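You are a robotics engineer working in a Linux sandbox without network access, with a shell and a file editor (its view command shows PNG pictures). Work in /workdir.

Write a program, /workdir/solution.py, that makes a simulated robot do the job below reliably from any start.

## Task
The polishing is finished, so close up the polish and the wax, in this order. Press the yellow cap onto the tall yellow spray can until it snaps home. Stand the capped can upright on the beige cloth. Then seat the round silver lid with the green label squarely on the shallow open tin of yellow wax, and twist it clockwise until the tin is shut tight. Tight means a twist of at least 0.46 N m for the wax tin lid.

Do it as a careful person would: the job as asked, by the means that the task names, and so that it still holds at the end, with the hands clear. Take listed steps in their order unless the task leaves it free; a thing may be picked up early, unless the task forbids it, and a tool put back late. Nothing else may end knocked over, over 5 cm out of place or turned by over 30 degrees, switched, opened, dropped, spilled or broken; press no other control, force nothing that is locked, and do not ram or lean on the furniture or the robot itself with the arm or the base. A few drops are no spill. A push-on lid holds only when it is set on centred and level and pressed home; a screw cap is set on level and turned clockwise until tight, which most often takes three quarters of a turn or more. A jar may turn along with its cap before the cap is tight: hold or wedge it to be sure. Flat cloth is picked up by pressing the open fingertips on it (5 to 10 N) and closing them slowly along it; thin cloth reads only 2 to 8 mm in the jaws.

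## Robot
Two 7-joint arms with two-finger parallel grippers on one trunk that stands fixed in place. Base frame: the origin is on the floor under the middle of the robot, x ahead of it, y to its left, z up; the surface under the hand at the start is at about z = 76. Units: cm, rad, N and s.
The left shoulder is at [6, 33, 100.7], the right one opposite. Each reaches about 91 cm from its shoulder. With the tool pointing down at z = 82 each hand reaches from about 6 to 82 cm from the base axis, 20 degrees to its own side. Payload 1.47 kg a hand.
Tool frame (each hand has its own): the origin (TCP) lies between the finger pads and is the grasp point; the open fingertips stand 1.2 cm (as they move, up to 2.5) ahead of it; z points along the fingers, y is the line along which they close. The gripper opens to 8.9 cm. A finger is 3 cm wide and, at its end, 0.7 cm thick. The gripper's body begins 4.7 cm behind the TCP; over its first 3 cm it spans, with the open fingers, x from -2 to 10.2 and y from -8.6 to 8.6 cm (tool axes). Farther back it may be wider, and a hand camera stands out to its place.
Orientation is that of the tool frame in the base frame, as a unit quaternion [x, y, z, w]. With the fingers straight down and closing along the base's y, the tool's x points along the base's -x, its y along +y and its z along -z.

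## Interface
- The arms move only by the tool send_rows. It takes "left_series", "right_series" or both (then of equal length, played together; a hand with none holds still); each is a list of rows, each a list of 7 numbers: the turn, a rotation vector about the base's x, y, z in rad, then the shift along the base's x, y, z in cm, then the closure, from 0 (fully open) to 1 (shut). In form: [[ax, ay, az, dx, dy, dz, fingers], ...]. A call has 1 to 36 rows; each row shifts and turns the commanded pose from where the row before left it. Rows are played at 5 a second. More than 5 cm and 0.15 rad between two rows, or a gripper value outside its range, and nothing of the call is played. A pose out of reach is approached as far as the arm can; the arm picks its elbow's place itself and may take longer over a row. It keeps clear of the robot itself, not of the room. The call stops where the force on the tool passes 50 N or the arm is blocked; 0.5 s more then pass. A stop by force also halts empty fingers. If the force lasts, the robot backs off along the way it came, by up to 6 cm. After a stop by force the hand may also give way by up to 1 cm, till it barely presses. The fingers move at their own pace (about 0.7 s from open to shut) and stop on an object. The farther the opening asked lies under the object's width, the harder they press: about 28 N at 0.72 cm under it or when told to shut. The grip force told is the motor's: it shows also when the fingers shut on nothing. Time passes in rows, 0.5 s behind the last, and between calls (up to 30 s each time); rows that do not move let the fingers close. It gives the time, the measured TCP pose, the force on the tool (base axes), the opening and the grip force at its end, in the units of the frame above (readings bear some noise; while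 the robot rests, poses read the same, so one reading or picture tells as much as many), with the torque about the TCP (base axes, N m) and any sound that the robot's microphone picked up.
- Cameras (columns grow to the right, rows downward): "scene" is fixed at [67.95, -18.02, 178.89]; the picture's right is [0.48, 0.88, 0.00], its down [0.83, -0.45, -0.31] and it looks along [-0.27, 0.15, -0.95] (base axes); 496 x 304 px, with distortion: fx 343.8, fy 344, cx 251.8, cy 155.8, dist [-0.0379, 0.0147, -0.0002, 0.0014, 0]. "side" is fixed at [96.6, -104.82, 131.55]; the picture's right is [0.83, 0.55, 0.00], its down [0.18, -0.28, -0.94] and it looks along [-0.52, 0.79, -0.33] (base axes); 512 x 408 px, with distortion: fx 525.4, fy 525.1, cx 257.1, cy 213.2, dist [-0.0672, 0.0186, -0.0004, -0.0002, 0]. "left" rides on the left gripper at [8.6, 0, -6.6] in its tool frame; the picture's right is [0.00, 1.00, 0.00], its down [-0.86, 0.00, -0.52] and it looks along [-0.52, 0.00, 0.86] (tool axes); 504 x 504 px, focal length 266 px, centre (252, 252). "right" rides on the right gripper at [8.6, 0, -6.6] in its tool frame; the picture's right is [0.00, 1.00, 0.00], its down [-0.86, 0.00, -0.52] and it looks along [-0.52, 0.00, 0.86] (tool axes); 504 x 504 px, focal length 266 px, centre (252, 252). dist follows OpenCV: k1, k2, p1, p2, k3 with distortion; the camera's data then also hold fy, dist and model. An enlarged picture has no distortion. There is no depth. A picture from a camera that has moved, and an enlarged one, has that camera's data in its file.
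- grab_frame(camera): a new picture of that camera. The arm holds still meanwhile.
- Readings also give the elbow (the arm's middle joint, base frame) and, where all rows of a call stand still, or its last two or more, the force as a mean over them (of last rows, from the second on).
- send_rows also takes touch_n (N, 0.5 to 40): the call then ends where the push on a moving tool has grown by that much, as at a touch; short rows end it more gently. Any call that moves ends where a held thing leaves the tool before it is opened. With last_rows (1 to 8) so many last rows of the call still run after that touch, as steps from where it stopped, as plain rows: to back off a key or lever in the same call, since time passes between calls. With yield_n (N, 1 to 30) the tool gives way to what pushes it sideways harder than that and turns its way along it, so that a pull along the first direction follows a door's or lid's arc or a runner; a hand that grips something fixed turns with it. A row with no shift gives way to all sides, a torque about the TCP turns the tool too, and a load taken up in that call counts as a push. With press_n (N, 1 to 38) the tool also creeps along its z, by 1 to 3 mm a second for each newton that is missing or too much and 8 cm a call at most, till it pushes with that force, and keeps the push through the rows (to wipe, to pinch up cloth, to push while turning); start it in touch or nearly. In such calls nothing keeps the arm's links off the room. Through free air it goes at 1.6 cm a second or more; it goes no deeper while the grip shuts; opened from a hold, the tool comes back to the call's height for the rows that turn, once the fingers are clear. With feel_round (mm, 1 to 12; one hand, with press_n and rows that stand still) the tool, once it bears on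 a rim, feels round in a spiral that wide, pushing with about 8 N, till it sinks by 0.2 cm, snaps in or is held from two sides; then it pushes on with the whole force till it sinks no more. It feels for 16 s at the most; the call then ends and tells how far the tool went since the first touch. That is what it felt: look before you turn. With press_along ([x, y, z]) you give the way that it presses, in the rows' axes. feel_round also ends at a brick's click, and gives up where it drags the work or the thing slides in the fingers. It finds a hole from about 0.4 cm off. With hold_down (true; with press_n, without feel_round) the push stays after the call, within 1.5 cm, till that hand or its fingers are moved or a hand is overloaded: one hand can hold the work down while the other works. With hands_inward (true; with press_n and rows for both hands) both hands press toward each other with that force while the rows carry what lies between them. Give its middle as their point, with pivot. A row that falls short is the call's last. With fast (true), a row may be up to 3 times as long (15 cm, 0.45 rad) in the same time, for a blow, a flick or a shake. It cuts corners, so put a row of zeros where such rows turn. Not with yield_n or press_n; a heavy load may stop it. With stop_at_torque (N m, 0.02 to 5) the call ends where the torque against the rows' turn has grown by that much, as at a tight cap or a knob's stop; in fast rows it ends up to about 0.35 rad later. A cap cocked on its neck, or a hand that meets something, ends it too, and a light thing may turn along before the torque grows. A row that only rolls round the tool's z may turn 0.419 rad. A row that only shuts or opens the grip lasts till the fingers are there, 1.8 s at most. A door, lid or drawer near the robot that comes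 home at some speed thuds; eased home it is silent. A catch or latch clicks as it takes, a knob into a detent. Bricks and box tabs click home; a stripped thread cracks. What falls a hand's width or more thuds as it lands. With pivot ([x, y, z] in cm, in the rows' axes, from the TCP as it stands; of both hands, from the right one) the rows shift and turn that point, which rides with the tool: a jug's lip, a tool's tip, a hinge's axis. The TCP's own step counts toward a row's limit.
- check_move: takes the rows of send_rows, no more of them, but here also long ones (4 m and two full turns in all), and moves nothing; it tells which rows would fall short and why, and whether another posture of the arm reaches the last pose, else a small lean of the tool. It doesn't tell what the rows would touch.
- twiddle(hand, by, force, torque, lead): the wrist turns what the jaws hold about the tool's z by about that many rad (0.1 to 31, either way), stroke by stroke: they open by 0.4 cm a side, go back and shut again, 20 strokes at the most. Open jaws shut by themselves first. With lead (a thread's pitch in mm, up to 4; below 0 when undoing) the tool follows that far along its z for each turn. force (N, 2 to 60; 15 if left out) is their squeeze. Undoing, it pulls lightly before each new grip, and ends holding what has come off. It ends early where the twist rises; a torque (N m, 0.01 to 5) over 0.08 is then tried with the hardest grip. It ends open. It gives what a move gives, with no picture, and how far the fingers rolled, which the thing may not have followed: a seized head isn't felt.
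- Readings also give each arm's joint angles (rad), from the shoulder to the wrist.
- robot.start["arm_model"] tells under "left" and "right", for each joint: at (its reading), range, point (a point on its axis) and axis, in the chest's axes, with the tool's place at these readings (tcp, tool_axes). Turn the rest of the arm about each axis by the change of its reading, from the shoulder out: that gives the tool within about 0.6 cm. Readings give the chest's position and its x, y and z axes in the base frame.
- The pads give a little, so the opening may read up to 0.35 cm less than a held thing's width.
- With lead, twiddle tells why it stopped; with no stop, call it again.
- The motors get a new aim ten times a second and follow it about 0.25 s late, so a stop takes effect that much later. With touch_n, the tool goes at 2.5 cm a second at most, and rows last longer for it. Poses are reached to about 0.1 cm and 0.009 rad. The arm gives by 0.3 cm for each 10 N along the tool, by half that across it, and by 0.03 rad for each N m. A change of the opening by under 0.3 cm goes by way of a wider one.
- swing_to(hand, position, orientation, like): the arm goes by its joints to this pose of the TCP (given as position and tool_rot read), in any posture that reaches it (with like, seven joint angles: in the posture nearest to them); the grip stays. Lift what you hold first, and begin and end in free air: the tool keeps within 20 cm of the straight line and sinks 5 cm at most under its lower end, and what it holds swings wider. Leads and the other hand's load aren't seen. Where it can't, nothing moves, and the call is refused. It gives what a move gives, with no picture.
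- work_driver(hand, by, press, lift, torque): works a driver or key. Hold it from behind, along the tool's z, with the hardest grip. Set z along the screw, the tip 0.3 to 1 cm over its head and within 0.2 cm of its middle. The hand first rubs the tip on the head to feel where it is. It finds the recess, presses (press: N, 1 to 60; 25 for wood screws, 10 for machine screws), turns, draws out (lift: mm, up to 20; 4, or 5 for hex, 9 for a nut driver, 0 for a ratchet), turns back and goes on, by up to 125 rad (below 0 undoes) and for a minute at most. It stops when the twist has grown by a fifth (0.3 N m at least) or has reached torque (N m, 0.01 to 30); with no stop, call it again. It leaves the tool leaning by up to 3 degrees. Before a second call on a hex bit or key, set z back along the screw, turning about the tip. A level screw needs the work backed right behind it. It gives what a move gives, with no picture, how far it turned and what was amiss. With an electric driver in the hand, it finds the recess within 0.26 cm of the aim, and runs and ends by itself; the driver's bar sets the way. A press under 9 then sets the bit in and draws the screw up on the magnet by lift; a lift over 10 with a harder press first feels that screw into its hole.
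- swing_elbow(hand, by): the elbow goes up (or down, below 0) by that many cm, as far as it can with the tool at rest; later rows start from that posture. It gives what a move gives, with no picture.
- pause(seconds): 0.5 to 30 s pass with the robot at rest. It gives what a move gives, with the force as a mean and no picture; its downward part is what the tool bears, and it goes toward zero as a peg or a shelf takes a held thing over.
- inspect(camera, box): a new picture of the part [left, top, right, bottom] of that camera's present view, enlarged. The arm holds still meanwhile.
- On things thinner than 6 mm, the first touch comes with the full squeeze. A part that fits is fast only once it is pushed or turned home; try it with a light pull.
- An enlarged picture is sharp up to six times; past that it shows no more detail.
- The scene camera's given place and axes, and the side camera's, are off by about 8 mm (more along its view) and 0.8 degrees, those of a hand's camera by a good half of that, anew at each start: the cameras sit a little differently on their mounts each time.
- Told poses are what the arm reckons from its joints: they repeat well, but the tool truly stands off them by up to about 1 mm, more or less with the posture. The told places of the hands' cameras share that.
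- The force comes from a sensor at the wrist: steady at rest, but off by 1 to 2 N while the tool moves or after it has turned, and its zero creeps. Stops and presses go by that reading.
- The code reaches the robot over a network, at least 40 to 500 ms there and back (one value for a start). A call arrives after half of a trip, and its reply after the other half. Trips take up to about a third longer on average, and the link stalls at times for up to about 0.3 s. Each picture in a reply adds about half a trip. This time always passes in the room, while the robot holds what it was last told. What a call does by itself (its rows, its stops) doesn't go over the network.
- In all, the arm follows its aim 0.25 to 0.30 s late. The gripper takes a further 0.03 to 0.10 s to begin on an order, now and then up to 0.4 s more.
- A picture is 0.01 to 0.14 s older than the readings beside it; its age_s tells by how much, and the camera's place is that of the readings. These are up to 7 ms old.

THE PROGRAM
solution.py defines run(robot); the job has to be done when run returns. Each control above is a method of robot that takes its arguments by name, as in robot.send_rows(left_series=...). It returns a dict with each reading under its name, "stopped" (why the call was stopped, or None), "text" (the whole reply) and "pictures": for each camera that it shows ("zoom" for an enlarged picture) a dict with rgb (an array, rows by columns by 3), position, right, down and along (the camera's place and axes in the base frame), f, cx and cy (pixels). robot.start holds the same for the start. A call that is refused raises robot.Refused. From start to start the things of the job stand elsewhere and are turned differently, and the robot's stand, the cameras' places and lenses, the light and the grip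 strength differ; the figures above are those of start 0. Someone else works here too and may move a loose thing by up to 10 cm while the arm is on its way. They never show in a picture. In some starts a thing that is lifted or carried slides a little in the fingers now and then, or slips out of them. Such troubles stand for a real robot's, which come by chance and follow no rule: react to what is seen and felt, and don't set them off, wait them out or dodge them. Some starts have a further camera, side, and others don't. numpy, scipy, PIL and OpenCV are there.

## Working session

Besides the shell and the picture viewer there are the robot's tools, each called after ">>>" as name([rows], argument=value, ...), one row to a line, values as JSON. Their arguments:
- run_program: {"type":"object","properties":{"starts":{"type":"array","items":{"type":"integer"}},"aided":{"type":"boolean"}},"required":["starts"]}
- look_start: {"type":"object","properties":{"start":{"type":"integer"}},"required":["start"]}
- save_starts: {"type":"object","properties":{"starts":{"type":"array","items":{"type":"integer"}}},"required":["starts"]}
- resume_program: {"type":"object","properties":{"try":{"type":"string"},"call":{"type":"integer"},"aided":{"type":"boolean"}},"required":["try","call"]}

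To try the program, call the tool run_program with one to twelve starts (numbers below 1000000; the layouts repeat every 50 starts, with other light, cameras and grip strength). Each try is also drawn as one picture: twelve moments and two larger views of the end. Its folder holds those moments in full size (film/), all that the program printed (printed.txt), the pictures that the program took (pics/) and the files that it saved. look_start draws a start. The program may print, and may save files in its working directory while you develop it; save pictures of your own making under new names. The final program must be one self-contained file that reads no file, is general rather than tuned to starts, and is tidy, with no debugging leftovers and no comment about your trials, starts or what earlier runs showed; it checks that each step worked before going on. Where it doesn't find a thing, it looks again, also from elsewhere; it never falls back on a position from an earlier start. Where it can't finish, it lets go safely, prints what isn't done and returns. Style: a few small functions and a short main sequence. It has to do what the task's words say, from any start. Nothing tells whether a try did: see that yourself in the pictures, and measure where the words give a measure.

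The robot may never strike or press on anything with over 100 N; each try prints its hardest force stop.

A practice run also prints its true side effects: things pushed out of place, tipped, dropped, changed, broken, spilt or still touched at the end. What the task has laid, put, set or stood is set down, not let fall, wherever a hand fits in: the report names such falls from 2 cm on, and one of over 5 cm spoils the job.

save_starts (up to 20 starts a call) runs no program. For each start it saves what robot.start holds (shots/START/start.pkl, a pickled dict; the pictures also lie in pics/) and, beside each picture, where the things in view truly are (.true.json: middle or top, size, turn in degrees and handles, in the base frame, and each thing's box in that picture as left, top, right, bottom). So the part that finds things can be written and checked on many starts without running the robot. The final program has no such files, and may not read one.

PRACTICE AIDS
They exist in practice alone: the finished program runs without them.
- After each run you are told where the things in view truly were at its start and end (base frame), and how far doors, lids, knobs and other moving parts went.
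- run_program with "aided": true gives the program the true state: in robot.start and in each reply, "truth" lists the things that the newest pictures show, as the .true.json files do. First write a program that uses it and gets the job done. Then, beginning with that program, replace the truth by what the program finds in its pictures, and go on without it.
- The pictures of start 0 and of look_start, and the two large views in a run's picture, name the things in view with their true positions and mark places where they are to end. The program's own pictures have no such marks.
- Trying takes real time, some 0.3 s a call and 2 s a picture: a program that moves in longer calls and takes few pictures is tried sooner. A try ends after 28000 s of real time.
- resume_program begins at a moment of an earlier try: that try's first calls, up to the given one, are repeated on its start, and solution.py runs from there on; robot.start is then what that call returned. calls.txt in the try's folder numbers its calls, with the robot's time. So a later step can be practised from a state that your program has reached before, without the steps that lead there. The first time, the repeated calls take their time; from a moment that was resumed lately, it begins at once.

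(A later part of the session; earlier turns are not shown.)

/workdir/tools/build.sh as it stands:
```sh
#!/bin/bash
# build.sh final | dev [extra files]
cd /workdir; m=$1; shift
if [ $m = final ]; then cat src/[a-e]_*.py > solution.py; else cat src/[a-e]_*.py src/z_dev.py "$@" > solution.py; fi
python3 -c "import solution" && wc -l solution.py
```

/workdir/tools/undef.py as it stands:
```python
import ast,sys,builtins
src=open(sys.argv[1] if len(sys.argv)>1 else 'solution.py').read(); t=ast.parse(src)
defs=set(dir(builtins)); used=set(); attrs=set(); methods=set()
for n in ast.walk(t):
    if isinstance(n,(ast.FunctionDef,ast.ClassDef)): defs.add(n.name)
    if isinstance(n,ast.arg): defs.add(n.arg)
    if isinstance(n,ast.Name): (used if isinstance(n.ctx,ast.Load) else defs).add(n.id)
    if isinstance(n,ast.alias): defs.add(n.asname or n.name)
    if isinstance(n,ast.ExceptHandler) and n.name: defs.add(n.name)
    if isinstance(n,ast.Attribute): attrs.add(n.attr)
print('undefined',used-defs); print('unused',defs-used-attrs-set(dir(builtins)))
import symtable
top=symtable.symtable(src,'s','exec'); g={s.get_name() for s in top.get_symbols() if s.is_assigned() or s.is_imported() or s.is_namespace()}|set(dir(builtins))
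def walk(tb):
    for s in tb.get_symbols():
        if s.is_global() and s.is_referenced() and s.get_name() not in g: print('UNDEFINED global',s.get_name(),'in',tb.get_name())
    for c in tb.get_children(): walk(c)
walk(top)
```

```bash
cd /workdir && bash tools/build.sh final && python3 tools/undef.py; wc -l solution.py && sed -n 1,420p solution.py
```

```text
1091 solution.py
undefined set()
unused {'__init__', '_'}
UNDEFINED global self in top
1091 solution.py
"""Cap the polish, stand it on the cloth, then screw the lid tight on the wax tin.

Lengths are in cm. A tool pose is [x, y, z, yaw, pitch, roll]; with no turn the
fingers point down and the hand's camera is on the side of the robot.
"""
import re
from contextlib import suppress
from dataclasses import dataclass, field, replace
from itertools import product, takewhile

import cv2
import numpy as np
from scipy.ndimage import distance_transform_edt, gaussian_filter, gaussian_filter1d, grey_erosion
from scipy.optimize import least_squares
from scipy.spatial.transform import Rotation

BENCH = 76.0
UP = np.array([0.0, 0.0, 1.0])
DOWN = Rotation.from_quat([0, 1, 0, 0])
SLIDE, SHIFT, TUMBLE = np.eye(6)[[0, 1, 5]], np.eye(6)[:3], np.eye(6)   # ways a thing may move


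class Setback(Exception):
    """A step did not work and has to be begun again."""


def rotation(pose):
    return Rotation.from_euler("ZYX", pose[3:]) * DOWN


def pose_at(point, z, yaw, pitch=0.0, tool_point=(0, 0, 0)):
    """The pose that puts a point of the tool at height z over a point of the bench."""
    pose = np.array([point[0], point[1], z, yaw, pitch, 0.0])
    pose[:3] -= rotation(pose).apply(tool_point)
    return pose


def apart(a, b):
    """Distance as seen from above."""
    return np.linalg.norm(np.asarray(a)[..., :2] - np.asarray(b)[..., :2], axis=-1)


def resample(points, marks, new_marks):
    return np.column_stack([np.interp(new_marks, marks, column) for column in points.T])


def arc(radius, height, half_angle=np.pi, count=12):
    """Points on a circle round z, to both sides of x."""
    angles = half_angle * ((2 * np.arange(count) + 1) / count - 1)
    return np.c_[radius * np.cos(angles), radius * np.sin(angles), np.full(count, height)]


def arcs(*specs):
    return np.vstack([arc(*spec) for spec in specs])


# ---------------------------------------------------------------- the things

@dataclass(eq=False)
class Thing:
    """A round thing: its shape and colours about its centre, and where it was last seen."""
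    name: str
    radius: float
    height: float
    rings: tuple = ()      # (radius, height) of the circles that make up its outline
    patches: tuple = ()    # (colour, points, whether they show it); x faces the camera
    standing: tuple = ()   # further patches that hold only while it stands
    seam: tuple = ()       # a circle whose near half shows as an edge
    edges: str = "light"   # the picture layer in which its outline is clearest
    grip: float = 0.0      # height of the TCP over its centre when gripped standing
    perches: tuple = (0,)  # heights over the bench at which to look for it
    fallen: tuple = tuple(arc(1, 0, count=24))   # its axes after a fall
    centre: np.ndarray = None
    axis: np.ndarray = field(default_factory=UP.copy)

    @property
    def upright(self):
        return self.axis[2] > np.cos(0.15)

    @property
    def lying(self):
        return abs(self.axis[2]) < 0.7

    @property
    def looks(self):
        """The patches that it shows as it rests now."""
        past_its_top = ("yellow", arc(1, self.height / 2 + 2.5), False)
        return self.patches + ((past_its_top,) if self.lying else self.standing)

    @property
    def motions(self):
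        return SHIFT if len(self.perches) > 1 else SLIDE

    @property
    def half_height(self):
        return abs(self.axis[2]) * self.height / 2 + np.hypot(*self.axis[:2]) * self.radius

    @property
    def top(self):
        return self.centre[2] + self.half_height

    def turned(self, axis):
        """A copy that rests on the same surface with its axis another way."""
        other = replace(self, axis=axis)
        other.centre = self.centre + (other.half_height - self.half_height) * UP
        return other


def make_things():
    label = ("label", arcs((2.85, 3, 0.9), (2.85, -1.5, 0.9), (2.85, -6, 0.9)), True)
    foot = ("yellow", arcs((4.5, -10, 1.7)), False)
    can = Thing("spray can", 2.85, 19.5, ((2.75, -9.2), (2.8, 6.6), (1.7, 8.25)),
                (label, ("yellow", arcs((2.85, 5.9, 0.9)), True), ("yellow", arcs((2, 7.8), (1, 8.5)), False)),
                (foot,), seam=(2.83, 6.5), grip=5.75)
    capped = Thing("capped can", 2.85, 21.6, ((2.72, -9.9), (2.81, 5.6), (2.77, 10.25), (2.62, 10.5)),
                   (label, ("yellow", arcs((2.8, 6, 1), (2.8, 9, 1), (1.7, 10.8)), True)),
                   (foot, ("yellow", arcs((-4, 10.8, 1.5)), False)), seam=(2.82, 5.55), grip=6.6)
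    cap = Thing("yellow cap", 2.85, 5.2, ((2.81, -2.66), (2.77, 2.08), (2.62, 2.3)),
                (("yellow", arcs((2.3, -2.2), (2.3, 2.2), (1, 0)), True),
                 ("yellow", arcs((5.2, 0)), False)), grip=0.2)
    tin = Thing("wax tin", 4.0, 2.2, ((3.852, 1.1),),
                (("wax", arcs((1.5, 1), (3.2, 1)), True), ("wax", arcs((4.8, 1)), False)),
                edges="yellowness", fallen=())
    lid = Thing("tin lid", 4.3, 1.1, ((4.17, 0.32),),
                (("green", arcs((1.2, 0.5), (1.8, 0.5)), True),
                 ("grey", arcs((3.9, 0.5)), True), ("green", arcs((5, 0.5)), False)),
                grip=0.15, perches=(0, 2, 4.5, 7), fallen=tuple(arc(0.5 ** 0.5, 0.5 ** 0.5, count=8)))
    cloth = Thing("cloth", 8.0, 0.6,
                  patches=(("beige", arcs((2, 0), (5, 0)), True),
                           ("beige", arcs((6.5, 0), (8, 0, np.pi, 24)), True),
                           ("beige", arcs((16, 0)), False)))
    return can, capped, cap, tin, lid, cloth


# ---------------------------------------------------------------- seeing

BENCH_GRID = np.mgrid[20:78:0.5, -50:62:0.5].reshape(2, -1).T
SEEN = 0.2   # the least score that counts as having seen a thing


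class View:
    """A picture from a hand's camera; mount is how far that camera sits off its told place."""

    def __init__(self, picture, mount):
        self.mount = mount
        self.origin = np.array(picture["position"])
        self.axes = np.array([picture["right"], picture["down"], picture["along"]]).T
        self.focal, self.middle = picture["f"], np.array([picture["cx"], picture["cy"]]) - 0.5
        self.layers = colour_layers(picture["rgb"].astype(np.float32))

    @property
    def eye(self):
        return self.origin + self.axes @ self.mount[:3]

    def project(self, points):
        local = (points - self.eye) @ (self.axes @ Rotation.from_rotvec(self.mount[3:]).as_matrix())
        return local[..., :2] / np.maximum(local[..., 2:], 0.5) * self.focal + self.middle

    def sample(self, layer, pixels):
        """Values at these pixels, with a last axis for channels; NaN where nothing is seen."""
        grid = pixels.reshape(len(pixels), -1, 2).astype(np.float32)
        values = cv2.remap(self.layers[layer], grid, None, cv2.INTER_LINEAR, borderValue=[np.nan] * 4)
        return values.reshape(*pixels.shape[:-1], -1)

    def hide(self, points):
        """Blank what a convex body with these corners covers."""
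        hull = cv2.convexHull(self.project(points).astype(np.int32))
        for layer in self.layers.values():
            cv2.fillConvexPoly(layer, hull, [np.nan] * 4)

    def hide_thing(self, thing, margin):
        ends = [(thing.radius + margin, end * thing.height / 2) for end in (-1, 1)]
        self.hide(surface(self, replace(thing, rings=ends)))


def colour_layers(rgb):
    r, g, b = np.moveaxis(cv2.GaussianBlur(rgb, (0, 0), 0.8), 2, 0)
    yellowness = (np.minimum(r, g) - b) / (np.maximum(r, g) + 15)
    hue = (g + 5) / (r + 5)
    soft = np.log(cv2.GaussianBlur(rgb, (0, 0), 4) + 10)
    soft -= np.median(soft[len(soft) // 4:len(soft) // 2], axis=(0, 1))
    like_bench = (np.abs(soft[..., 0] - soft[..., 2]) < 0.11) & (np.abs(soft.mean(2)) < 0.5)
    brightness = (r + g) / np.median(r + g + 1)
    glint = gaussian_filter(brightness, 2) > 1.25 * gaussian_filter(brightness, 10)
    yellow = (yellowness > 0.4) & (hue > 0.68) & (hue < 1.03)
    grey = np.ptp([r, g, b], axis=0) < 0.2 * (g + 15)
    layers = {
        "light": np.log(rgb + 30),
        "yellowness": 3 * yellowness,
        "yellow": yellow,
        "grey": grey,
        "label": yellow | (brightness > 1.15),
        "wax": (yellowness > 0.1) & (yellowness < 0.55) & (hue > 0.78) & (hue < 1.1) & (brightness > 1.3),
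        "green": (g - r > 0.13 * (g + 15)) & (b < 1.02 * g) & (b > 0.55 * g),
        "beige": (yellowness > -0.02) & (yellowness < 0.33) & (hue > 0.8) & (hue < 1.06) & (brightness > 2),
        "bare": like_bench & (gaussian_filter(1.0 * glint, 6) < 0.15),
    }
    return {name: np.ascontiguousarray(layer, np.float32) for name, layer in layers.items()}


def facing(view, centres, axis):
    """Axes (as rows) of a round thing, with x turned toward the camera."""
    y = np.cross(axis, view.eye - centres + 1e-6)
    y /= np.linalg.norm(y, axis=-1, keepdims=True)
    return np.stack([np.cross(y, axis), y, np.broadcast_to(axis, y.shape)], axis=-2)


def colour_match(view, thing, centres):
    """How well, from 0 to 1, the picture shows the thing's colours at each of these centres."""
    axes, score = facing(view, centres, thing.axis), 1.0
    for colour, points, shown in thing.looks:
        values = view.sample(colour, view.project(points @ axes + centres[:, None]))[..., 0]
        seen = np.maximum(np.isfinite(values).sum(1), 0.4 * len(points))
        share = np.nansum(values, axis=1) / seen
        score = score * (share if shown else 1 - share)
    return score


def surface(view, thing):
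    """Points on the thing's rings, in the base frame."""
    points = np.vstack([arc(radius, height, count=72) for radius, height in thing.rings])
    return points @ facing(view, thing.centre, thing.axis) + thing.centre


def outline(view, thing):
    """Points on the thing's visible edges, and the edges' directions in the picture."""
    points = surface(view, thing)
    pixels = view.project(points)
    hull = cv2.convexHull(pixels.astype(np.float32), returnPoints=False).ravel()
    hull = np.r_[hull, hull[0]]
    run = np.r_[0, np.cumsum(np.linalg.norm(np.diff(pixels[hull], axis=0), axis=1))]
    curves = [resample(points[hull], run, np.linspace(0, run[-1], 90, endpoint=False))]
    if thing.seam:
        curves.append(arc(*thing.seam, 1.1, 40) @ facing(view, thing.centre, thing.axis) + thing.centre)
    along = np.vstack([np.gradient(view.project(curve), axis=0) for curve in curves])
    return np.vstack(curves), along / (np.linalg.norm(along, axis=1, keepdims=True) + 1e-9)


def match_edges(view, thing, reach):
    """Pair outline points with edges in the picture up to reach away.

    Gives the points, their pixels, the edges' normals (cm per pixel) and how many points were in sight.
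    """
    points, along = outline(view, thing)
    across = along[:, ::-1] * [1, -1]
    scale = view.focal / np.maximum((points - view.eye) @ view.axes[:, 2:], 0.5)
    steps = np.arange(-30, 31)
    stride = np.maximum(reach * scale, 3) / 20 * across
    lines = view.project(points)[:, None] + steps[:, None] * stride[:, None]
    strips = np.mean([view.sample(thing.edges, lines + (side * scale * along)[:, None])
                      for side in np.linspace(-0.15, 0.15, 7)], axis=0)
    change = 7.5 * gaussian_filter1d(strips, 3, axis=1, order=1, truncate=2.5)
    slope = np.linalg.norm(change, axis=2) * np.where(change[..., 0] < 0, 1, 0.5)
    in_sight = np.isfinite(slope[:, 30])
    slope, each = np.nan_to_num(slope), np.arange(len(points))
    shifts = np.mgrid[-20:21, -20:21].reshape(2, -1).T
    shifted = np.rint(shifts @ across.T).astype(int)
    expected = shifted[np.sqrt(slope)[each, shifted + 30].sum(1).argmax()]
    best = np.where(np.abs(steps - expected[:, None]) <= 9, slope, 0).argmax(1)
    good = in_sight & (slope[each, best] > 0.15) & (np.abs(steps[best] - expected) < 9)
    return points[good], lines[each, best][good], (across / scale)[good], in_sight.sum()


def fit(views, thing, motions, calibrate=False, first=1.0):
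    """Move the thing along these motions (rows of shift and turn) till its outline lies on the edges.

    With calibrate the camera's mount is fitted too. Gives the share of the outline that fits.
    """
    mount = views[0].mount
    for reach in np.geomspace(first, 0.2, 4):
        matches = [match_edges(view, thing, reach) for view in views]

        def misses(x):
            motion = x[:len(motions)] @ motions
            turn = Rotation.from_rotvec(motion[3:]).as_matrix().T
            if calibrate:
                mount[:] = x[len(motions):]
            errors = [((view.project((points - thing.centre) @ turn + thing.centre + motion[:3]) - pixels)
                       * normals).sum(1) for view, (points, pixels, normals, _) in zip(views, matches)]
            return np.concatenate([mount * np.repeat([0.03, 5], 3), motion * np.repeat([0.05, 0.3], 3), *errors])

        start = np.r_[np.zeros(len(motions)), mount if calibrate else []]
        x = least_squares(misses, start, loss="cauchy", f_scale=reach / 5, max_nfev=20).x
        errors = misses(x)[12:]
        motion = x[:len(motions)] @ motions
        thing.centre = thing.centre + motion[:3]
        thing.axis = Rotation.from_rotvec(motion[3:]).apply(thing.axis)
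    in_sight = max(sum(match[3] for match in matches), 30 * len(views))
    pixel = np.linalg.norm(np.vstack([match[2] for match in matches]), axis=1)
    return np.exp(-(errors / np.hypot(0.06 + 0.004 * thing.height, 0.7 * pixel)) ** 2).sum() / in_sight


def rate(views, thing, motions, colour_weight=1.0, **options):
    """Fit a copy of the thing; gives its score by edges and colours, and the copy."""
    guess = replace(thing)
    edges = fit(views, guess, motions, **options) if thing.rings else 1.0
    colours = np.mean([colour_match(view, guess, guess.centre[None]) for view in views])
    return edges * colours ** colour_weight, guess


def best(rated):
    return max(rated, key=lambda pair: pair[0], default=(0.0, None))


def sightings(view, thing, axes=(UP,)):
    """Rated guesses at where the thing rests with its axis along one of these."""
    found = []
    for guess, perch in product([replace(thing, axis=axis) for axis in axes], thing.perches):
        centres = np.c_[BENCH_GRID, np.full(len(BENCH_GRID), BENCH + perch + guess.half_height)]
        scores = colour_match(view, guess, centres)
        for _ in range(3):
            if scores.max() > 0.1:
                guess.centre = centres[scores.argmax()]
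                scores[apart(centres, guess.centre) < thing.radius] = 0
                found.append(rate([view], guess, thing.motions))
    return found


# ---------------------------------------------------------------- moving

CAMERA = np.array([8.6, 0.0, -6.6])   # in the tool frame
CAMERA_AXES = np.array([[0, 1, 0], [-0.86, 0, -0.52], [-0.52, 0, 0.86]])
ARM_LENGTH, WRIST_BEHIND, WRIST_ASIDE = 64.0, 24.7, 7.6
OPEN = 8.9
GAP = 1.8                             # kept between what moves and what stands
CLEAR_Z = 102.5                       # the fingers pass over the standing can
SWING_Z = 106.5                       # they still do where a swing sinks


def finger_points(width, side):
    """Points on one finger at this opening, in the tool frame."""
    tip = 2.5 - 1.3 * (width / OPEN) ** 2
    section = ((0, tip), (0.9, tip), (1.1, -1.5), (1.8, -2.7), (2.6, -3.9), (4.2, -4.7), (0, -4.7))
    return np.array([(x, side * (width / 2 + y), z) for x in (-1.5, 0, 1.5) for y, z in section])


def hand_points(width):
    """Points on the fingers, the gripper's body, the camera and the wrist, in the tool frame."""
    body = product((-3, 3), np.linspace(-1, 1, 7) * (width / 2 + 4.2), (-5.5, -9))
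    camera = product((5, 7.5, 10.2), (-2.5, 0, 2.5), (-6.3, -11))
    wrist = arcs(*[(4.5, z) for z in range(-28, -9, 4)])
    return np.vstack([finger_points(width, 1), finger_points(width, -1), *body, *camera, wrist])


def clearance(poses, width, things):
    """The least gap between the hand at any of these poses and the things."""
    shape = hand_points(width)
    points = np.vstack([rotation(pose).apply(shape) + pose[:3] for pose in poses])
    return min((np.maximum(apart(points, thing.centre) - thing.radius, points[:, 2] - thing.top).min()
                for thing in things), default=np.inf)


def lift_to_clear(pose, width, things):
    """How much higher the hand has to be to pass over the things."""
    points = rotation(pose).apply(hand_points(width)) + pose[:3]
    return max(np.max(thing.top + GAP - points[:, 2], initial=0, where=apart(points, thing.centre) < thing.radius + GAP)
               for thing in things)


class Hand:
    """One arm with its gripper, its camera and what it holds."""

    def __init__(self, robot, name, sounds):
        self.robot, self.name, self.sounds = robot, name, sounds
        self.side = 1 if name == "left" else -1
        self.shoulder = np.array([6.0, 33.0 * self.side, 100.7])
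        self.home = pose_at((33, 8 + 42 * self.side), 110, 0.7 * self.side)
        self.closure, self.held, self.grasp = 0.0, None, None
        self.mount, self.calibrated, self.camera_offsets = np.zeros(6), False, []
        self.read(robot.start)
        self.aim = self.pose.copy()

    def read(self, reply):
        angles = (Rotation.from_quat(reply[f"{self.name}_tool_rot"]) * DOWN.inv()).as_euler("ZYX")
        angles[0] = self.wrap(angles[0])
        self.pose = np.r_[reply[f"{self.name}_position"], angles]
        self.force = np.array(reply[f"{self.name}_contact_force"])
        self.torque = np.array(reply[f"{self.name}_wrist_torque"])
        self.width = reply[f"{self.name}_gripper_width"]

    def listen(self, reply):
        heard = re.findall(r"\b(snap|pop)", "".join(re.findall("heard:.*", reply["text"])))
        self.sounds += heard
        if heard[-1:] == ["pop"]:
            raise Setback("the cap came off the can")
        return reply

    def wrap(self, yaw):
        """The same yaw within the turn that this wrist can make."""
        return self.side * ((self.side * yaw + 0.5) % (2 * np.pi) - 0.5)

    def within_reach(self, pose):
        """The pose, drawn in toward the shoulder if the wrist would lie too far out."""
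        inward = self.shoulder - pose[:3]
        x, y, z = rotation(pose).inv().apply(inward)
        excess = max(0.0, np.hypot(np.hypot(x, y) - WRIST_ASIDE, z + WRIST_BEHIND) - ARM_LENGTH)
        return np.r_[pose[:2] + 1.2 * excess * inward[:2] / np.hypot(*inward[:2]), pose[2:]]

    def series(self, poses):
        rows = [[*(rotation(b) * rotation(a).inv()).as_rotvec(), *(b - a)[:3], self.closure]
                for a, b in zip([self.aim, *poses], poses)]
        return {f"{self.name}_series": np.array(rows).tolist()}

    def arrived(self, reply, goal):
        """Take in the reply to a move, and keep track of what is held."""
        self.read(reply)
        short = np.abs(self.pose - goal) > np.repeat([0.12, 0.012], 3)
        self.aim = np.array(self.pose if reply["stopped"] or short.any() else goal)
        thing = self.held
        if thing:
            offset, thing.axis = rotation(self.pose).apply(self.grasp)
            thing.centre = self.pose[:3] + offset
            if "left the tool" in (reply["stopped"] or "") or self.width < 2 * thing.radius - 0.9:
                self.held = None
        self.listen(reply)
        if thing and not self.held:
            raise Setback(f"the {thing.name} slipped out of the fingers")

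    def send(self, poses, **options):
        """Play these poses; tells whether an awaited touch ended the move."""
```

```bash
cd /workdir && sed -n 420,780p solution.py
```

```text
        """Play these poses; tells whether an awaited touch ended the move."""
        reply = self.robot.send_rows(**self.series(poses), **options)
        self.arrived(reply, poses[-1])
        if reply["stopped"] and not options:
            raise Setback(f"the {self.name} arm was stopped: {reply['stopped']}")
        if "out of reach" in reply["text"] and np.abs(self.pose - poses[-1]).max() > 0.5:
            raise Setback(f"the {self.name} arm fell short")
        return bool(reply["stopped"])

    def move(self, goal, step=4.0, turn=0.14, **options):
        change = goal - self.aim
        count = int(max(np.linalg.norm(change[:3]) / step, np.abs(change[3:]).sum() / turn)) + 1
        path = np.linspace(self.aim, goal, count + 1)[1:]
        return any(self.send(path[first:first + 36], **options) for first in range(0, count, 36))

    def to_height(self, z, step=2.0, **options):
        return self.move(np.r_[self.aim[:2], z, self.aim[3:]], step, **options)

    def lower(self, z, touch_n):
        """Go down slowly; tells whether something was touched on the way."""
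        return self.to_height(z, 0.3, touch_n=touch_n)

    def high_over(self, pose):
        return self.within_reach(np.r_[pose[:2], max(pose[2], SWING_Z), pose[3:]])

    def rise(self):
        if self.aim[2] < SWING_Z - 0.3:
            self.move(self.high_over(self.aim), 2.5)

    def swing(self, goal):
        """Go by the joints into the posture that has the elbow on top, or else straight."""
        x, y, _ = goal[:3] - self.shoulder
        bearing = -self.side * np.arctan2(y, x)
        like = np.array([bearing + 0.15, 0, -0.15, 1.8, 0, 1.5, bearing + self.side * goal[3] - np.pi])
        try:
            self.arrived(self.robot.swing_to(hand=self.name, position=goal[:3].tolist(), like=like.tolist(),
                                             orientation=rotation(goal).as_quat().tolist()), goal)
        except self.robot.Refused:
            for pose in np.linspace(self.aim, goal, 9)[1:]:
                self.move(self.within_reach(pose))

    def travel(self, goal):
        """Go to a pose, over the top of everything unless it is close by."""
        if apart(goal, self.aim) > 2 or np.abs(goal - self.aim)[3:].max() > 0.2:
            self.rise()
            self.swing(self.high_over(goal))
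        if np.abs(goal - self.aim).max() > 0.3 and self.move(goal, 0.5, touch_n=8):
            raise Setback(f"the {self.name} hand met something on its way")

    def jaws(self, closure):
        self.closure, self.held = closure, None
        self.send([self.aim])

    def hold(self, thing):
        """Note how the thing sits between the fingers."""
        self.grasp = rotation(self.pose).inv().apply([thing.centre - self.pose[:3], thing.axis]) * [1, 0, 1]
        self.grasp[1] /= np.linalg.norm(self.grasp[1])
        self.held = thing

    @property
    def holds_across(self):
        """Whether a long thing is held so that it reaches out of the camera's picture."""
        return abs(self.grasp[1, 0]) * self.held.height > 13

    def view_of(self, reply, camera):
        """The picture without the gripper's body, and with the camera placed by the tool's told pose."""
        view = View(self.listen(reply)["pictures"][camera], self.mount)
        self.camera_offsets.append(view.origin - self.pose[:3] - rotation(self.pose).apply(CAMERA))
        view.origin = view.origin - np.mean(self.camera_offsets, axis=0)
        view.hide(rotation(self.pose).apply(list(product((0, 3.9), (-8, 8), (-8, -4.5)))) + self.pose[:3])
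        return view

    def blank_fingers(self, view):
        for side in (-1, 1):
            view.hide(rotation(self.pose).apply(finger_points(self.width, side)) + self.pose[:3])
        return view

    def look(self):
        """A picture without the fingers and what they hold."""
        view = self.view_of(self.robot.grab_frame(camera=self.name), self.name)
        if self.held and not self.holds_across:
            self.check_grasp(view)
            view.hide_thing(self.held, 0.15)
        return self.blank_fingers(view)

    def look_closely(self, thing):
        """An enlarged picture of where the thing is expected."""
        size = np.hypot(thing.radius, thing.height / 2) if thing.lying else thing.radius
        around = arcs((size + 2, thing.half_height + 1), (size + 2, -thing.half_height)) + thing.centre
        local = (rotation(self.pose).inv().apply(around - self.pose[:3]) - CAMERA) @ CAMERA_AXES.T
        pixels = np.clip(252 + 266 * local[:, :2] / local[:, 2:], 20, 484)
        box = [int(edge) for edge in (*pixels.min(0) - 8, *pixels.max(0) + 8)]
        return self.blank_fingers(self.view_of(self.robot.inspect(camera=self.name, box=box), "zoom"))

    def check_grasp(self, view):
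        """See whether the held thing has slid or swung between the pads."""
        thing, tcp = self.held, self.pose[:3]
        x, y, z = rotation(self.pose).as_matrix().T
        guesses = [replace(thing)]
        for angle, depth in product(np.linspace(-0.6, 0.6, 9), np.arange(min(thing.height + 1, 4))):
            offset, axis = Rotation.from_rotvec(angle * y).apply([thing.centre - tcp, thing.axis])
            centres = tcp + offset + depth * z + np.outer(np.linspace(-2.5, 2.5, 21), x)
            weights = colour_match(view, replace(thing, axis=axis), centres) ** 4 + 1e-9
            guesses.append(replace(thing, axis=axis, centre=np.average(centres, 0, weights)))
        (score, unmoved), *moved = [rate([view], guess, np.vstack([SHIFT, [0, 0, 0, *y]]), 0.5, first=0.7)
                                    for guess in guesses]
        _, guess = best([(1.2 * score + 0.05, unmoved), *moved])
        slid, swung = np.linalg.norm(guess.centre - thing.centre), guess.axis @ thing.axis < np.cos(0.09)
        if swung or slid > 0.35 + 0.03 * thing.height:
            thing.centre, thing.axis = guess.centre, guess.axis
            self.hold(thing)
        if swung or slid > 1.0:
            raise Setback(f"the {thing.name} slid in the fingers")


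# ---------------------------------------------------------------- finding, picking and placing

SURVEY = ((38, -25), (38, -8), (38, 10), (38, 26), (38, 44))
FURTHER_SURVEY = ((54, 40), (28, 32), (54, 18), (28, -2), (56, -8), (56, -32))
CIRCUIT = ((0.3, (-3, 0, 5)), (1.6, (2, 6, 0)), (3.1, (-4, 0, 0)), (4.4, (2, -6, 0)))   # yaw, tool point
CELLS = np.moveaxis(np.mgrid[23.0:78, -50:62], 0, -1)
CLUTTER_Z = BENCH + 5       # how high unknown things on the bench are taken to be
FLAT_Z = BENCH + 1.6        # likewise for flat things, which may have been shifted onto bare bench
SAG = 2.5                   # further room over other things, in case a held thing slides down
SQUARE = np.pi / 2          # a yaw square to the bench, and so clear of the corners of the lid's stand
LEAN = 0.34                 # how far the hand can lean to its camera's side near the bench
PITCHES = (-LEAN, np.pi / 2 - LEAN)
YAWS = np.arange(2, 51) * np.pi / 30


class Bench:
    """The two hands and what they know of the things on the bench."""

    def __init__(self, robot):
        self.robot, self.sounds = robot, []
        self.known = np.zeros(CELLS.shape[:2], bool)   # bare bench, or under a thing of the job
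        self.hands = self.right, self.left = [Hand(robot, name, self.sounds) for name in ("right", "left")]
        self.open_can, self.capped_can, self.cap, self.tin, self.lid, self.cloth = make_things()
        self.stand = Thing("lid's stand", 4.3, 0.0)
        self.easy_yaw = SQUARE

    @property
    def capped(self):
        return self.sounds[-1:] == ["snap"]

    def obstacles(self, *but):
        polish = [self.open_can, self.cap] if self.capped_can.centre is None else [self.capped_can]
        return [thing for thing in (*polish, self.tin, self.lid, self.stand)
                if thing.centre is not None and thing not in but]

    def use(self, hand):
        """Get the other hand out of this one's way."""
        other = self.left if hand is self.right else self.right
        if apart(other.aim, other.home) > 1:
            other.travel(other.home)
        return hand

    def hand_for(self, point, lying=False):
        """The right hand as far as it reaches, but the nearer one for a thing that lies."""
        in_reach = apart(point, self.right.shoulder) < 64 or point[1] < 10
        return self.use(self.right if point[1] < 0 or (in_reach and not lying) else self.left)

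    def tour(self, places):
        """Pictures from high over these places, taken as they are asked for."""
        for place in places:
            hand = self.hand_for(place)
            hand.travel(hand.within_reach(pose_at(place, 111, 0.2 * hand.side)))
            yield hand.look()

    def glance(self, things):
        """Note roughly where these things are; gives the pictures."""
        views = list(self.tour(SURVEY[::-1]))
        for thing in things:
            score, guess = best(pair for view in views for pair in sightings(view, thing))
            if score > SEEN:
                thing.centre, thing.axis = guess.centre, guess.axis
        return views

    def examine(self, thing, guess):
        """Look at a likely place from all sides; tells whether the thing is there, and notes how it rests."""
        hand, views = self.hand_for(guess.centre, guess.lying), []
        for yaw, tool_point in CIRCUIT:
            go = hand.move if views else hand.travel
            go(hand.within_reach(pose_at(guess.centre, CLEAR_Z, yaw * hand.side, 0, tool_point)))
            views.append(hand.look_closely(guess))
        if not hand.calibrated:
            score, guess = rate(views, guess, thing.motions, calibrate=True, first=2.0)
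            hand.calibrated = score > SEEN
            hand.mount *= hand.calibrated
        axes = (UP, -UP, *thing.fallen) if thing is self.cap else [guess.axis]
        score, guess = best(rate(views, guess.turned(axis), thing.motions) for axis in axes)
        loose_score, loose = rate(views, guess, TUMBLE)
        if loose_score > (1.4 if loose.axis @ guess.axis > np.cos(0.05) else 1.1) * score:
            score, guess = loose_score, loose
        if score > SEEN:
            thing.centre, thing.axis = guess.centre, guess.axis
        return score > SEEN

    def search(self, thing, places=()):
        """Look for the thing near where it was last seen, then from over these places."""
        last = [] if thing.centre is None else [thing.centre[:2] - (7, 0)]
        twin = {self.cap: self.open_can, self.open_can: self.cap}.get(thing)
        for view in self.tour([*last, *places]):
            if twin and twin.centre is not None:
                view.hide_thing(twin, 0.3)
            for axes in ([UP], thing.fallen):
                score, guess = best(sightings(view, thing, axes))
                if score > 0.7 * SEEN and self.examine(thing, guess):
                    return True
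        return False

    def find(self, thing):
        if not self.search(thing, SURVEY + FURTHER_SURVEY):
            if thing is self.capped_can:
                self.sounds.clear()   # the cap may have come off unheard
            raise Setback(f"the {thing.name} is nowhere to be seen")
        if thing is self.lid and thing.upright and thing.centre[2] > CLUTTER_Z:
            self.stand.height = thing.top - thing.height - BENCH
            self.stand.centre = np.r_[thing.centre[:2], BENCH + self.stand.height / 2]

    def spot(self, view, thing):
        """Bring the thing's place up to date from one picture; tells whether it is seen."""
        score, guess = rate([view], thing, thing.motions, 0.5 if thing.rings else 1.0, first=0.6)
        if score < 1.5 * SEEN or not thing.rings:
            nearby = [(0.9 * rating, other) for rating, other in sightings(view, thing, [thing.axis])
                      if apart(other.centre, thing.centre) < 14]
            score, guess = best([(score, guess), *nearby])
        if score > SEEN:
            trust = 1 if apart(guess.centre, thing.centre) > 0.35 else 0.35
            thing.centre, thing.axis = thing.centre + trust * (guess.centre - thing.centre), guess.axis
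        return score > SEEN

    def handiness(self, hand, pose, thing):
        """Rates a pose for handling the thing: clear of the others, and with the wrist at ease."""
        others = [other for other in self.obstacles(thing) if apart(other.centre, pose) > 2]
        points = rotation(pose).apply(hand_points(OPEN)) + pose[:3]
        in_clutter = np.mean(~self.known[cell_of(points)] & (points[:, 2] < CLUTTER_Z + GAP))
        strain = 0.05 * abs(pose[3] - self.easy_yaw * hand.side) + 0.2 * abs(pose[4])
        strain += apart(pose, hand.within_reach(pose))
        return min(clearance([pose], OPEN, others), 1.5) - strain - 3 * abs(pose[4]) * in_clutter

    def grip_pose(self, hand, thing):
        """A grip that closes level, and from which the thing can be turned upright."""
        point = thing.centre + thing.axis * thing.grip * (thing.axis[2] > 0.7)
        heading = np.arctan2(thing.axis[1], thing.axis[0])
        yaws = hand.side * YAWS if abs(thing.axis[2]) > 0.993 else hand.wrap(heading + np.array([0, np.pi]))
        poses = [pose_at(point, max(point[2], BENCH + 1.55 + 1.5 * abs(pitch)), yaw, pitch)
                 for yaw, pitch in product(yaws, [0] if thing.upright else LEAN * np.arange(-1, 2.1, 0.5))]

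        def merit(pose):
            pitch = righting_pitch(rotation(pose).inv().apply(thing.axis))
            return self.handiness(hand, pose, thing) - 0.3 * abs(pitch) - abs(pitch - np.clip(pitch, *PITCHES))

        return max(poses, key=merit)

    def reach_round(self, hand, thing, grip):
        """Bring the open fingers to a grip; from the side if the thing nearly fills them, so as not to land on it."""
        way = [grip]
        if 2 * thing.radius > OPEN - 1:
            aside = 3.5 * np.array([np.cos(grip[3]), np.sin(grip[3]), 0, 0, 0, 0])
            way.insert(0, max((grip - aside, grip + aside), key=lambda pose: self.handiness(hand, pose, thing)))
        hand.move(np.r_[way[0][:2], thing.top + 2.2, grip[3:]])
        for pose in way:
            if hand.move(pose, 0.3, touch_n=4) and np.abs(hand.pose - pose).max() > 0.3:
                self.easy_yaw = 3 * SQUARE - self.easy_yaw   # the next try is at right angles to this one
                raise Setback(f"the fingers met something on the way round the {thing.name}")

    def pick(self, hand, thing):
        self.use(hand).jaws(0)
        for _ in range(4):
            grip, before = self.grip_pose(hand, thing), thing.centre
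            hand.travel(np.r_[grip[:2], thing.top + 3, grip[3:]])
            if not self.spot(hand.look(), thing):
                break
            if apart(before, thing.centre) < 0.6:
                grip[:2] += (thing.centre - before)[:2]
                self.reach_round(hand, thing, grip)
                hand.jaws(1)
                if abs(hand.width - 2 * thing.radius) > 0.5:
                    raise Setback(f"the fingers missed the {thing.name}")
                return hand.hold(thing)
        raise Setback(f"the {thing.name} is not where it was")

    def chart(self, views):
        """Note where the bench is bare, or will be once the things of the job are taken away."""
        for view, thing in product(views, self.obstacles()):
            view.hide_thing(thing, 1.5)
        points = np.dstack([CELLS, np.full(CELLS.shape[:2], BENCH)])
        bare = np.array([view.sample("bare", view.project(points))[..., 0] for view in views])
        looks = np.isfinite(bare).sum(0)
        self.known = np.nansum(bare, axis=0) > 0.7 * looks
        for thing in self.obstacles():
            self.known |= apart(CELLS, thing.centre) < thing.radius + np.where(looks, 3, 10)

    def carrying_path(self, hand, goal):
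        """Poses that take the held thing to a goal round other things, or just over them."""
        thing, offset, others = hand.held, hand.grasp[0], self.obstacles(hand.held)
        on_cloth = self.cloth.centre is not None and apart(CELLS, self.cloth.centre) < 15
        spare = room_in(self.known | on_cloth) - thing.radius
        ground = np.where(spare < 0.5, CLUTTER_Z, FLAT_Z)
        for other in others:
            under = apart(CELLS, other.centre) < other.radius + thing.radius + GAP
            ground[under] = np.maximum(ground[under], other.top + SAG)
        cost, end = ground - FLAT_Z + 10 * (spare < 0.5) + (spare < 2.5), goal[:3] + rotation(goal).apply(offset)
        if ground[cell_of(end)] > FLAT_Z:   # what stands at the goal may have been shifted
            near = apart(CELLS, end) < 16
            cost[near], ground[near] = 0, np.maximum(ground[near], ground[cell_of(end)])
        way = cheapest_way(gaussian_filter(cost, 0.8), thing.centre, end)
        count = int(max(len(way) / 1.3, np.abs(goal - hand.aim)[3:].sum() / 0.1)) + 2
        way = resample(way, np.arange(len(way)), np.linspace(0, len(way) - 1, count))
        poses = np.array([pose_at(place, ground[cell_of(place)] + GAP + thing.height / 2, *angles, offset)
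                          for place, angles in zip(way, np.linspace(hand.aim[3:5], goal[3:5], count))])
        poses[:, 2] += [lift_to_clear(pose, hand.width, others) for pose in poses]
        poses[-1, 2] = max(poses[-1, 2], goal[2])
        index = np.arange(count)
        poses[:, 2] = (poses[:, 2] - 2.0 * np.abs(index - index[:, None])).max(1)
        return poses

    def carry(self, hand, place, yaw, foot_z=BENCH):
        """Bring the held thing upright over a place, checking the grasp on the way; gives the view from there."""
        for _ in range(12):
            path = self.carrying_path(hand, placing_pose(hand, place, foot_z, yaw))
            if abs(path[0, 2] - hand.aim[2]) > 0.5:
                hand.to_height(path[0, 2], 1.5)
            leg = np.array_split(path, len(path) // 22 + 1)[0]
            hand.send(leg)
            view = hand.look()
            if len(leg) == len(path):
                return view
        raise Setback(f"no way was found for the {hand.held.name}")

    def carry_over(self, hand, target, choose_yaw, foot_z):
        """Carry the held thing over a target, following the target if it has been moved; gives the yaw."""
        for _ in range(4):
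            before, yaw = target.centre, choose_yaw()
            views = (self.carry(hand, before, hand.wrap(yaw + turn * hand.side), foot_z + turn)
                     for turn in (0, 1.6, 3.2))
            if not any(self.spot(view, target) for view in views):
                break
            if apart(before, target.centre) < 1.2:
                if abs(hand.aim[3] - yaw) > 0.1:
                    self.carry(hand, target.centre, yaw, foot_z)
                return yaw
        raise Setback(f"the {target.name} is not where it was")

    def touch_down(self, hand, place, foot_z, touch_n):
        """Lower the held thing till it bears on something, which is expected at foot_z."""
        goal = placing_pose(hand, place, foot_z, hand.aim[3])
        hand.move(np.r_[goal[:2], max(hand.aim[2], goal[2] + 1), goal[3:]], 0.5, 0.05)
        if not hand.lower(goal[2] - 1.8, touch_n):
            raise Setback(f"nothing was felt under the {hand.held.name}")
        if hand.pose[2] > goal[2] + (4 if hand.holds_across else 1.5):
            raise Setback(f"the {hand.held.name} met something too high up")

    def free_spot(self, hand):
        """A near patch of bare bench for the held thing that the right hand reaches too."""
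        thing = hand.held
        gaps = [apart(CELLS, other.centre) - other.radius - 1 for other in self.obstacles(thing)]
        spare = np.min([room_in(self.known), *gaps], axis=0) - thing.radius
        good = (spare > 2) & (np.maximum(apart(CELLS, hand.shoulder), apart(CELLS, self.right.shoulder)) < 62.5)
        if not good.any():
```

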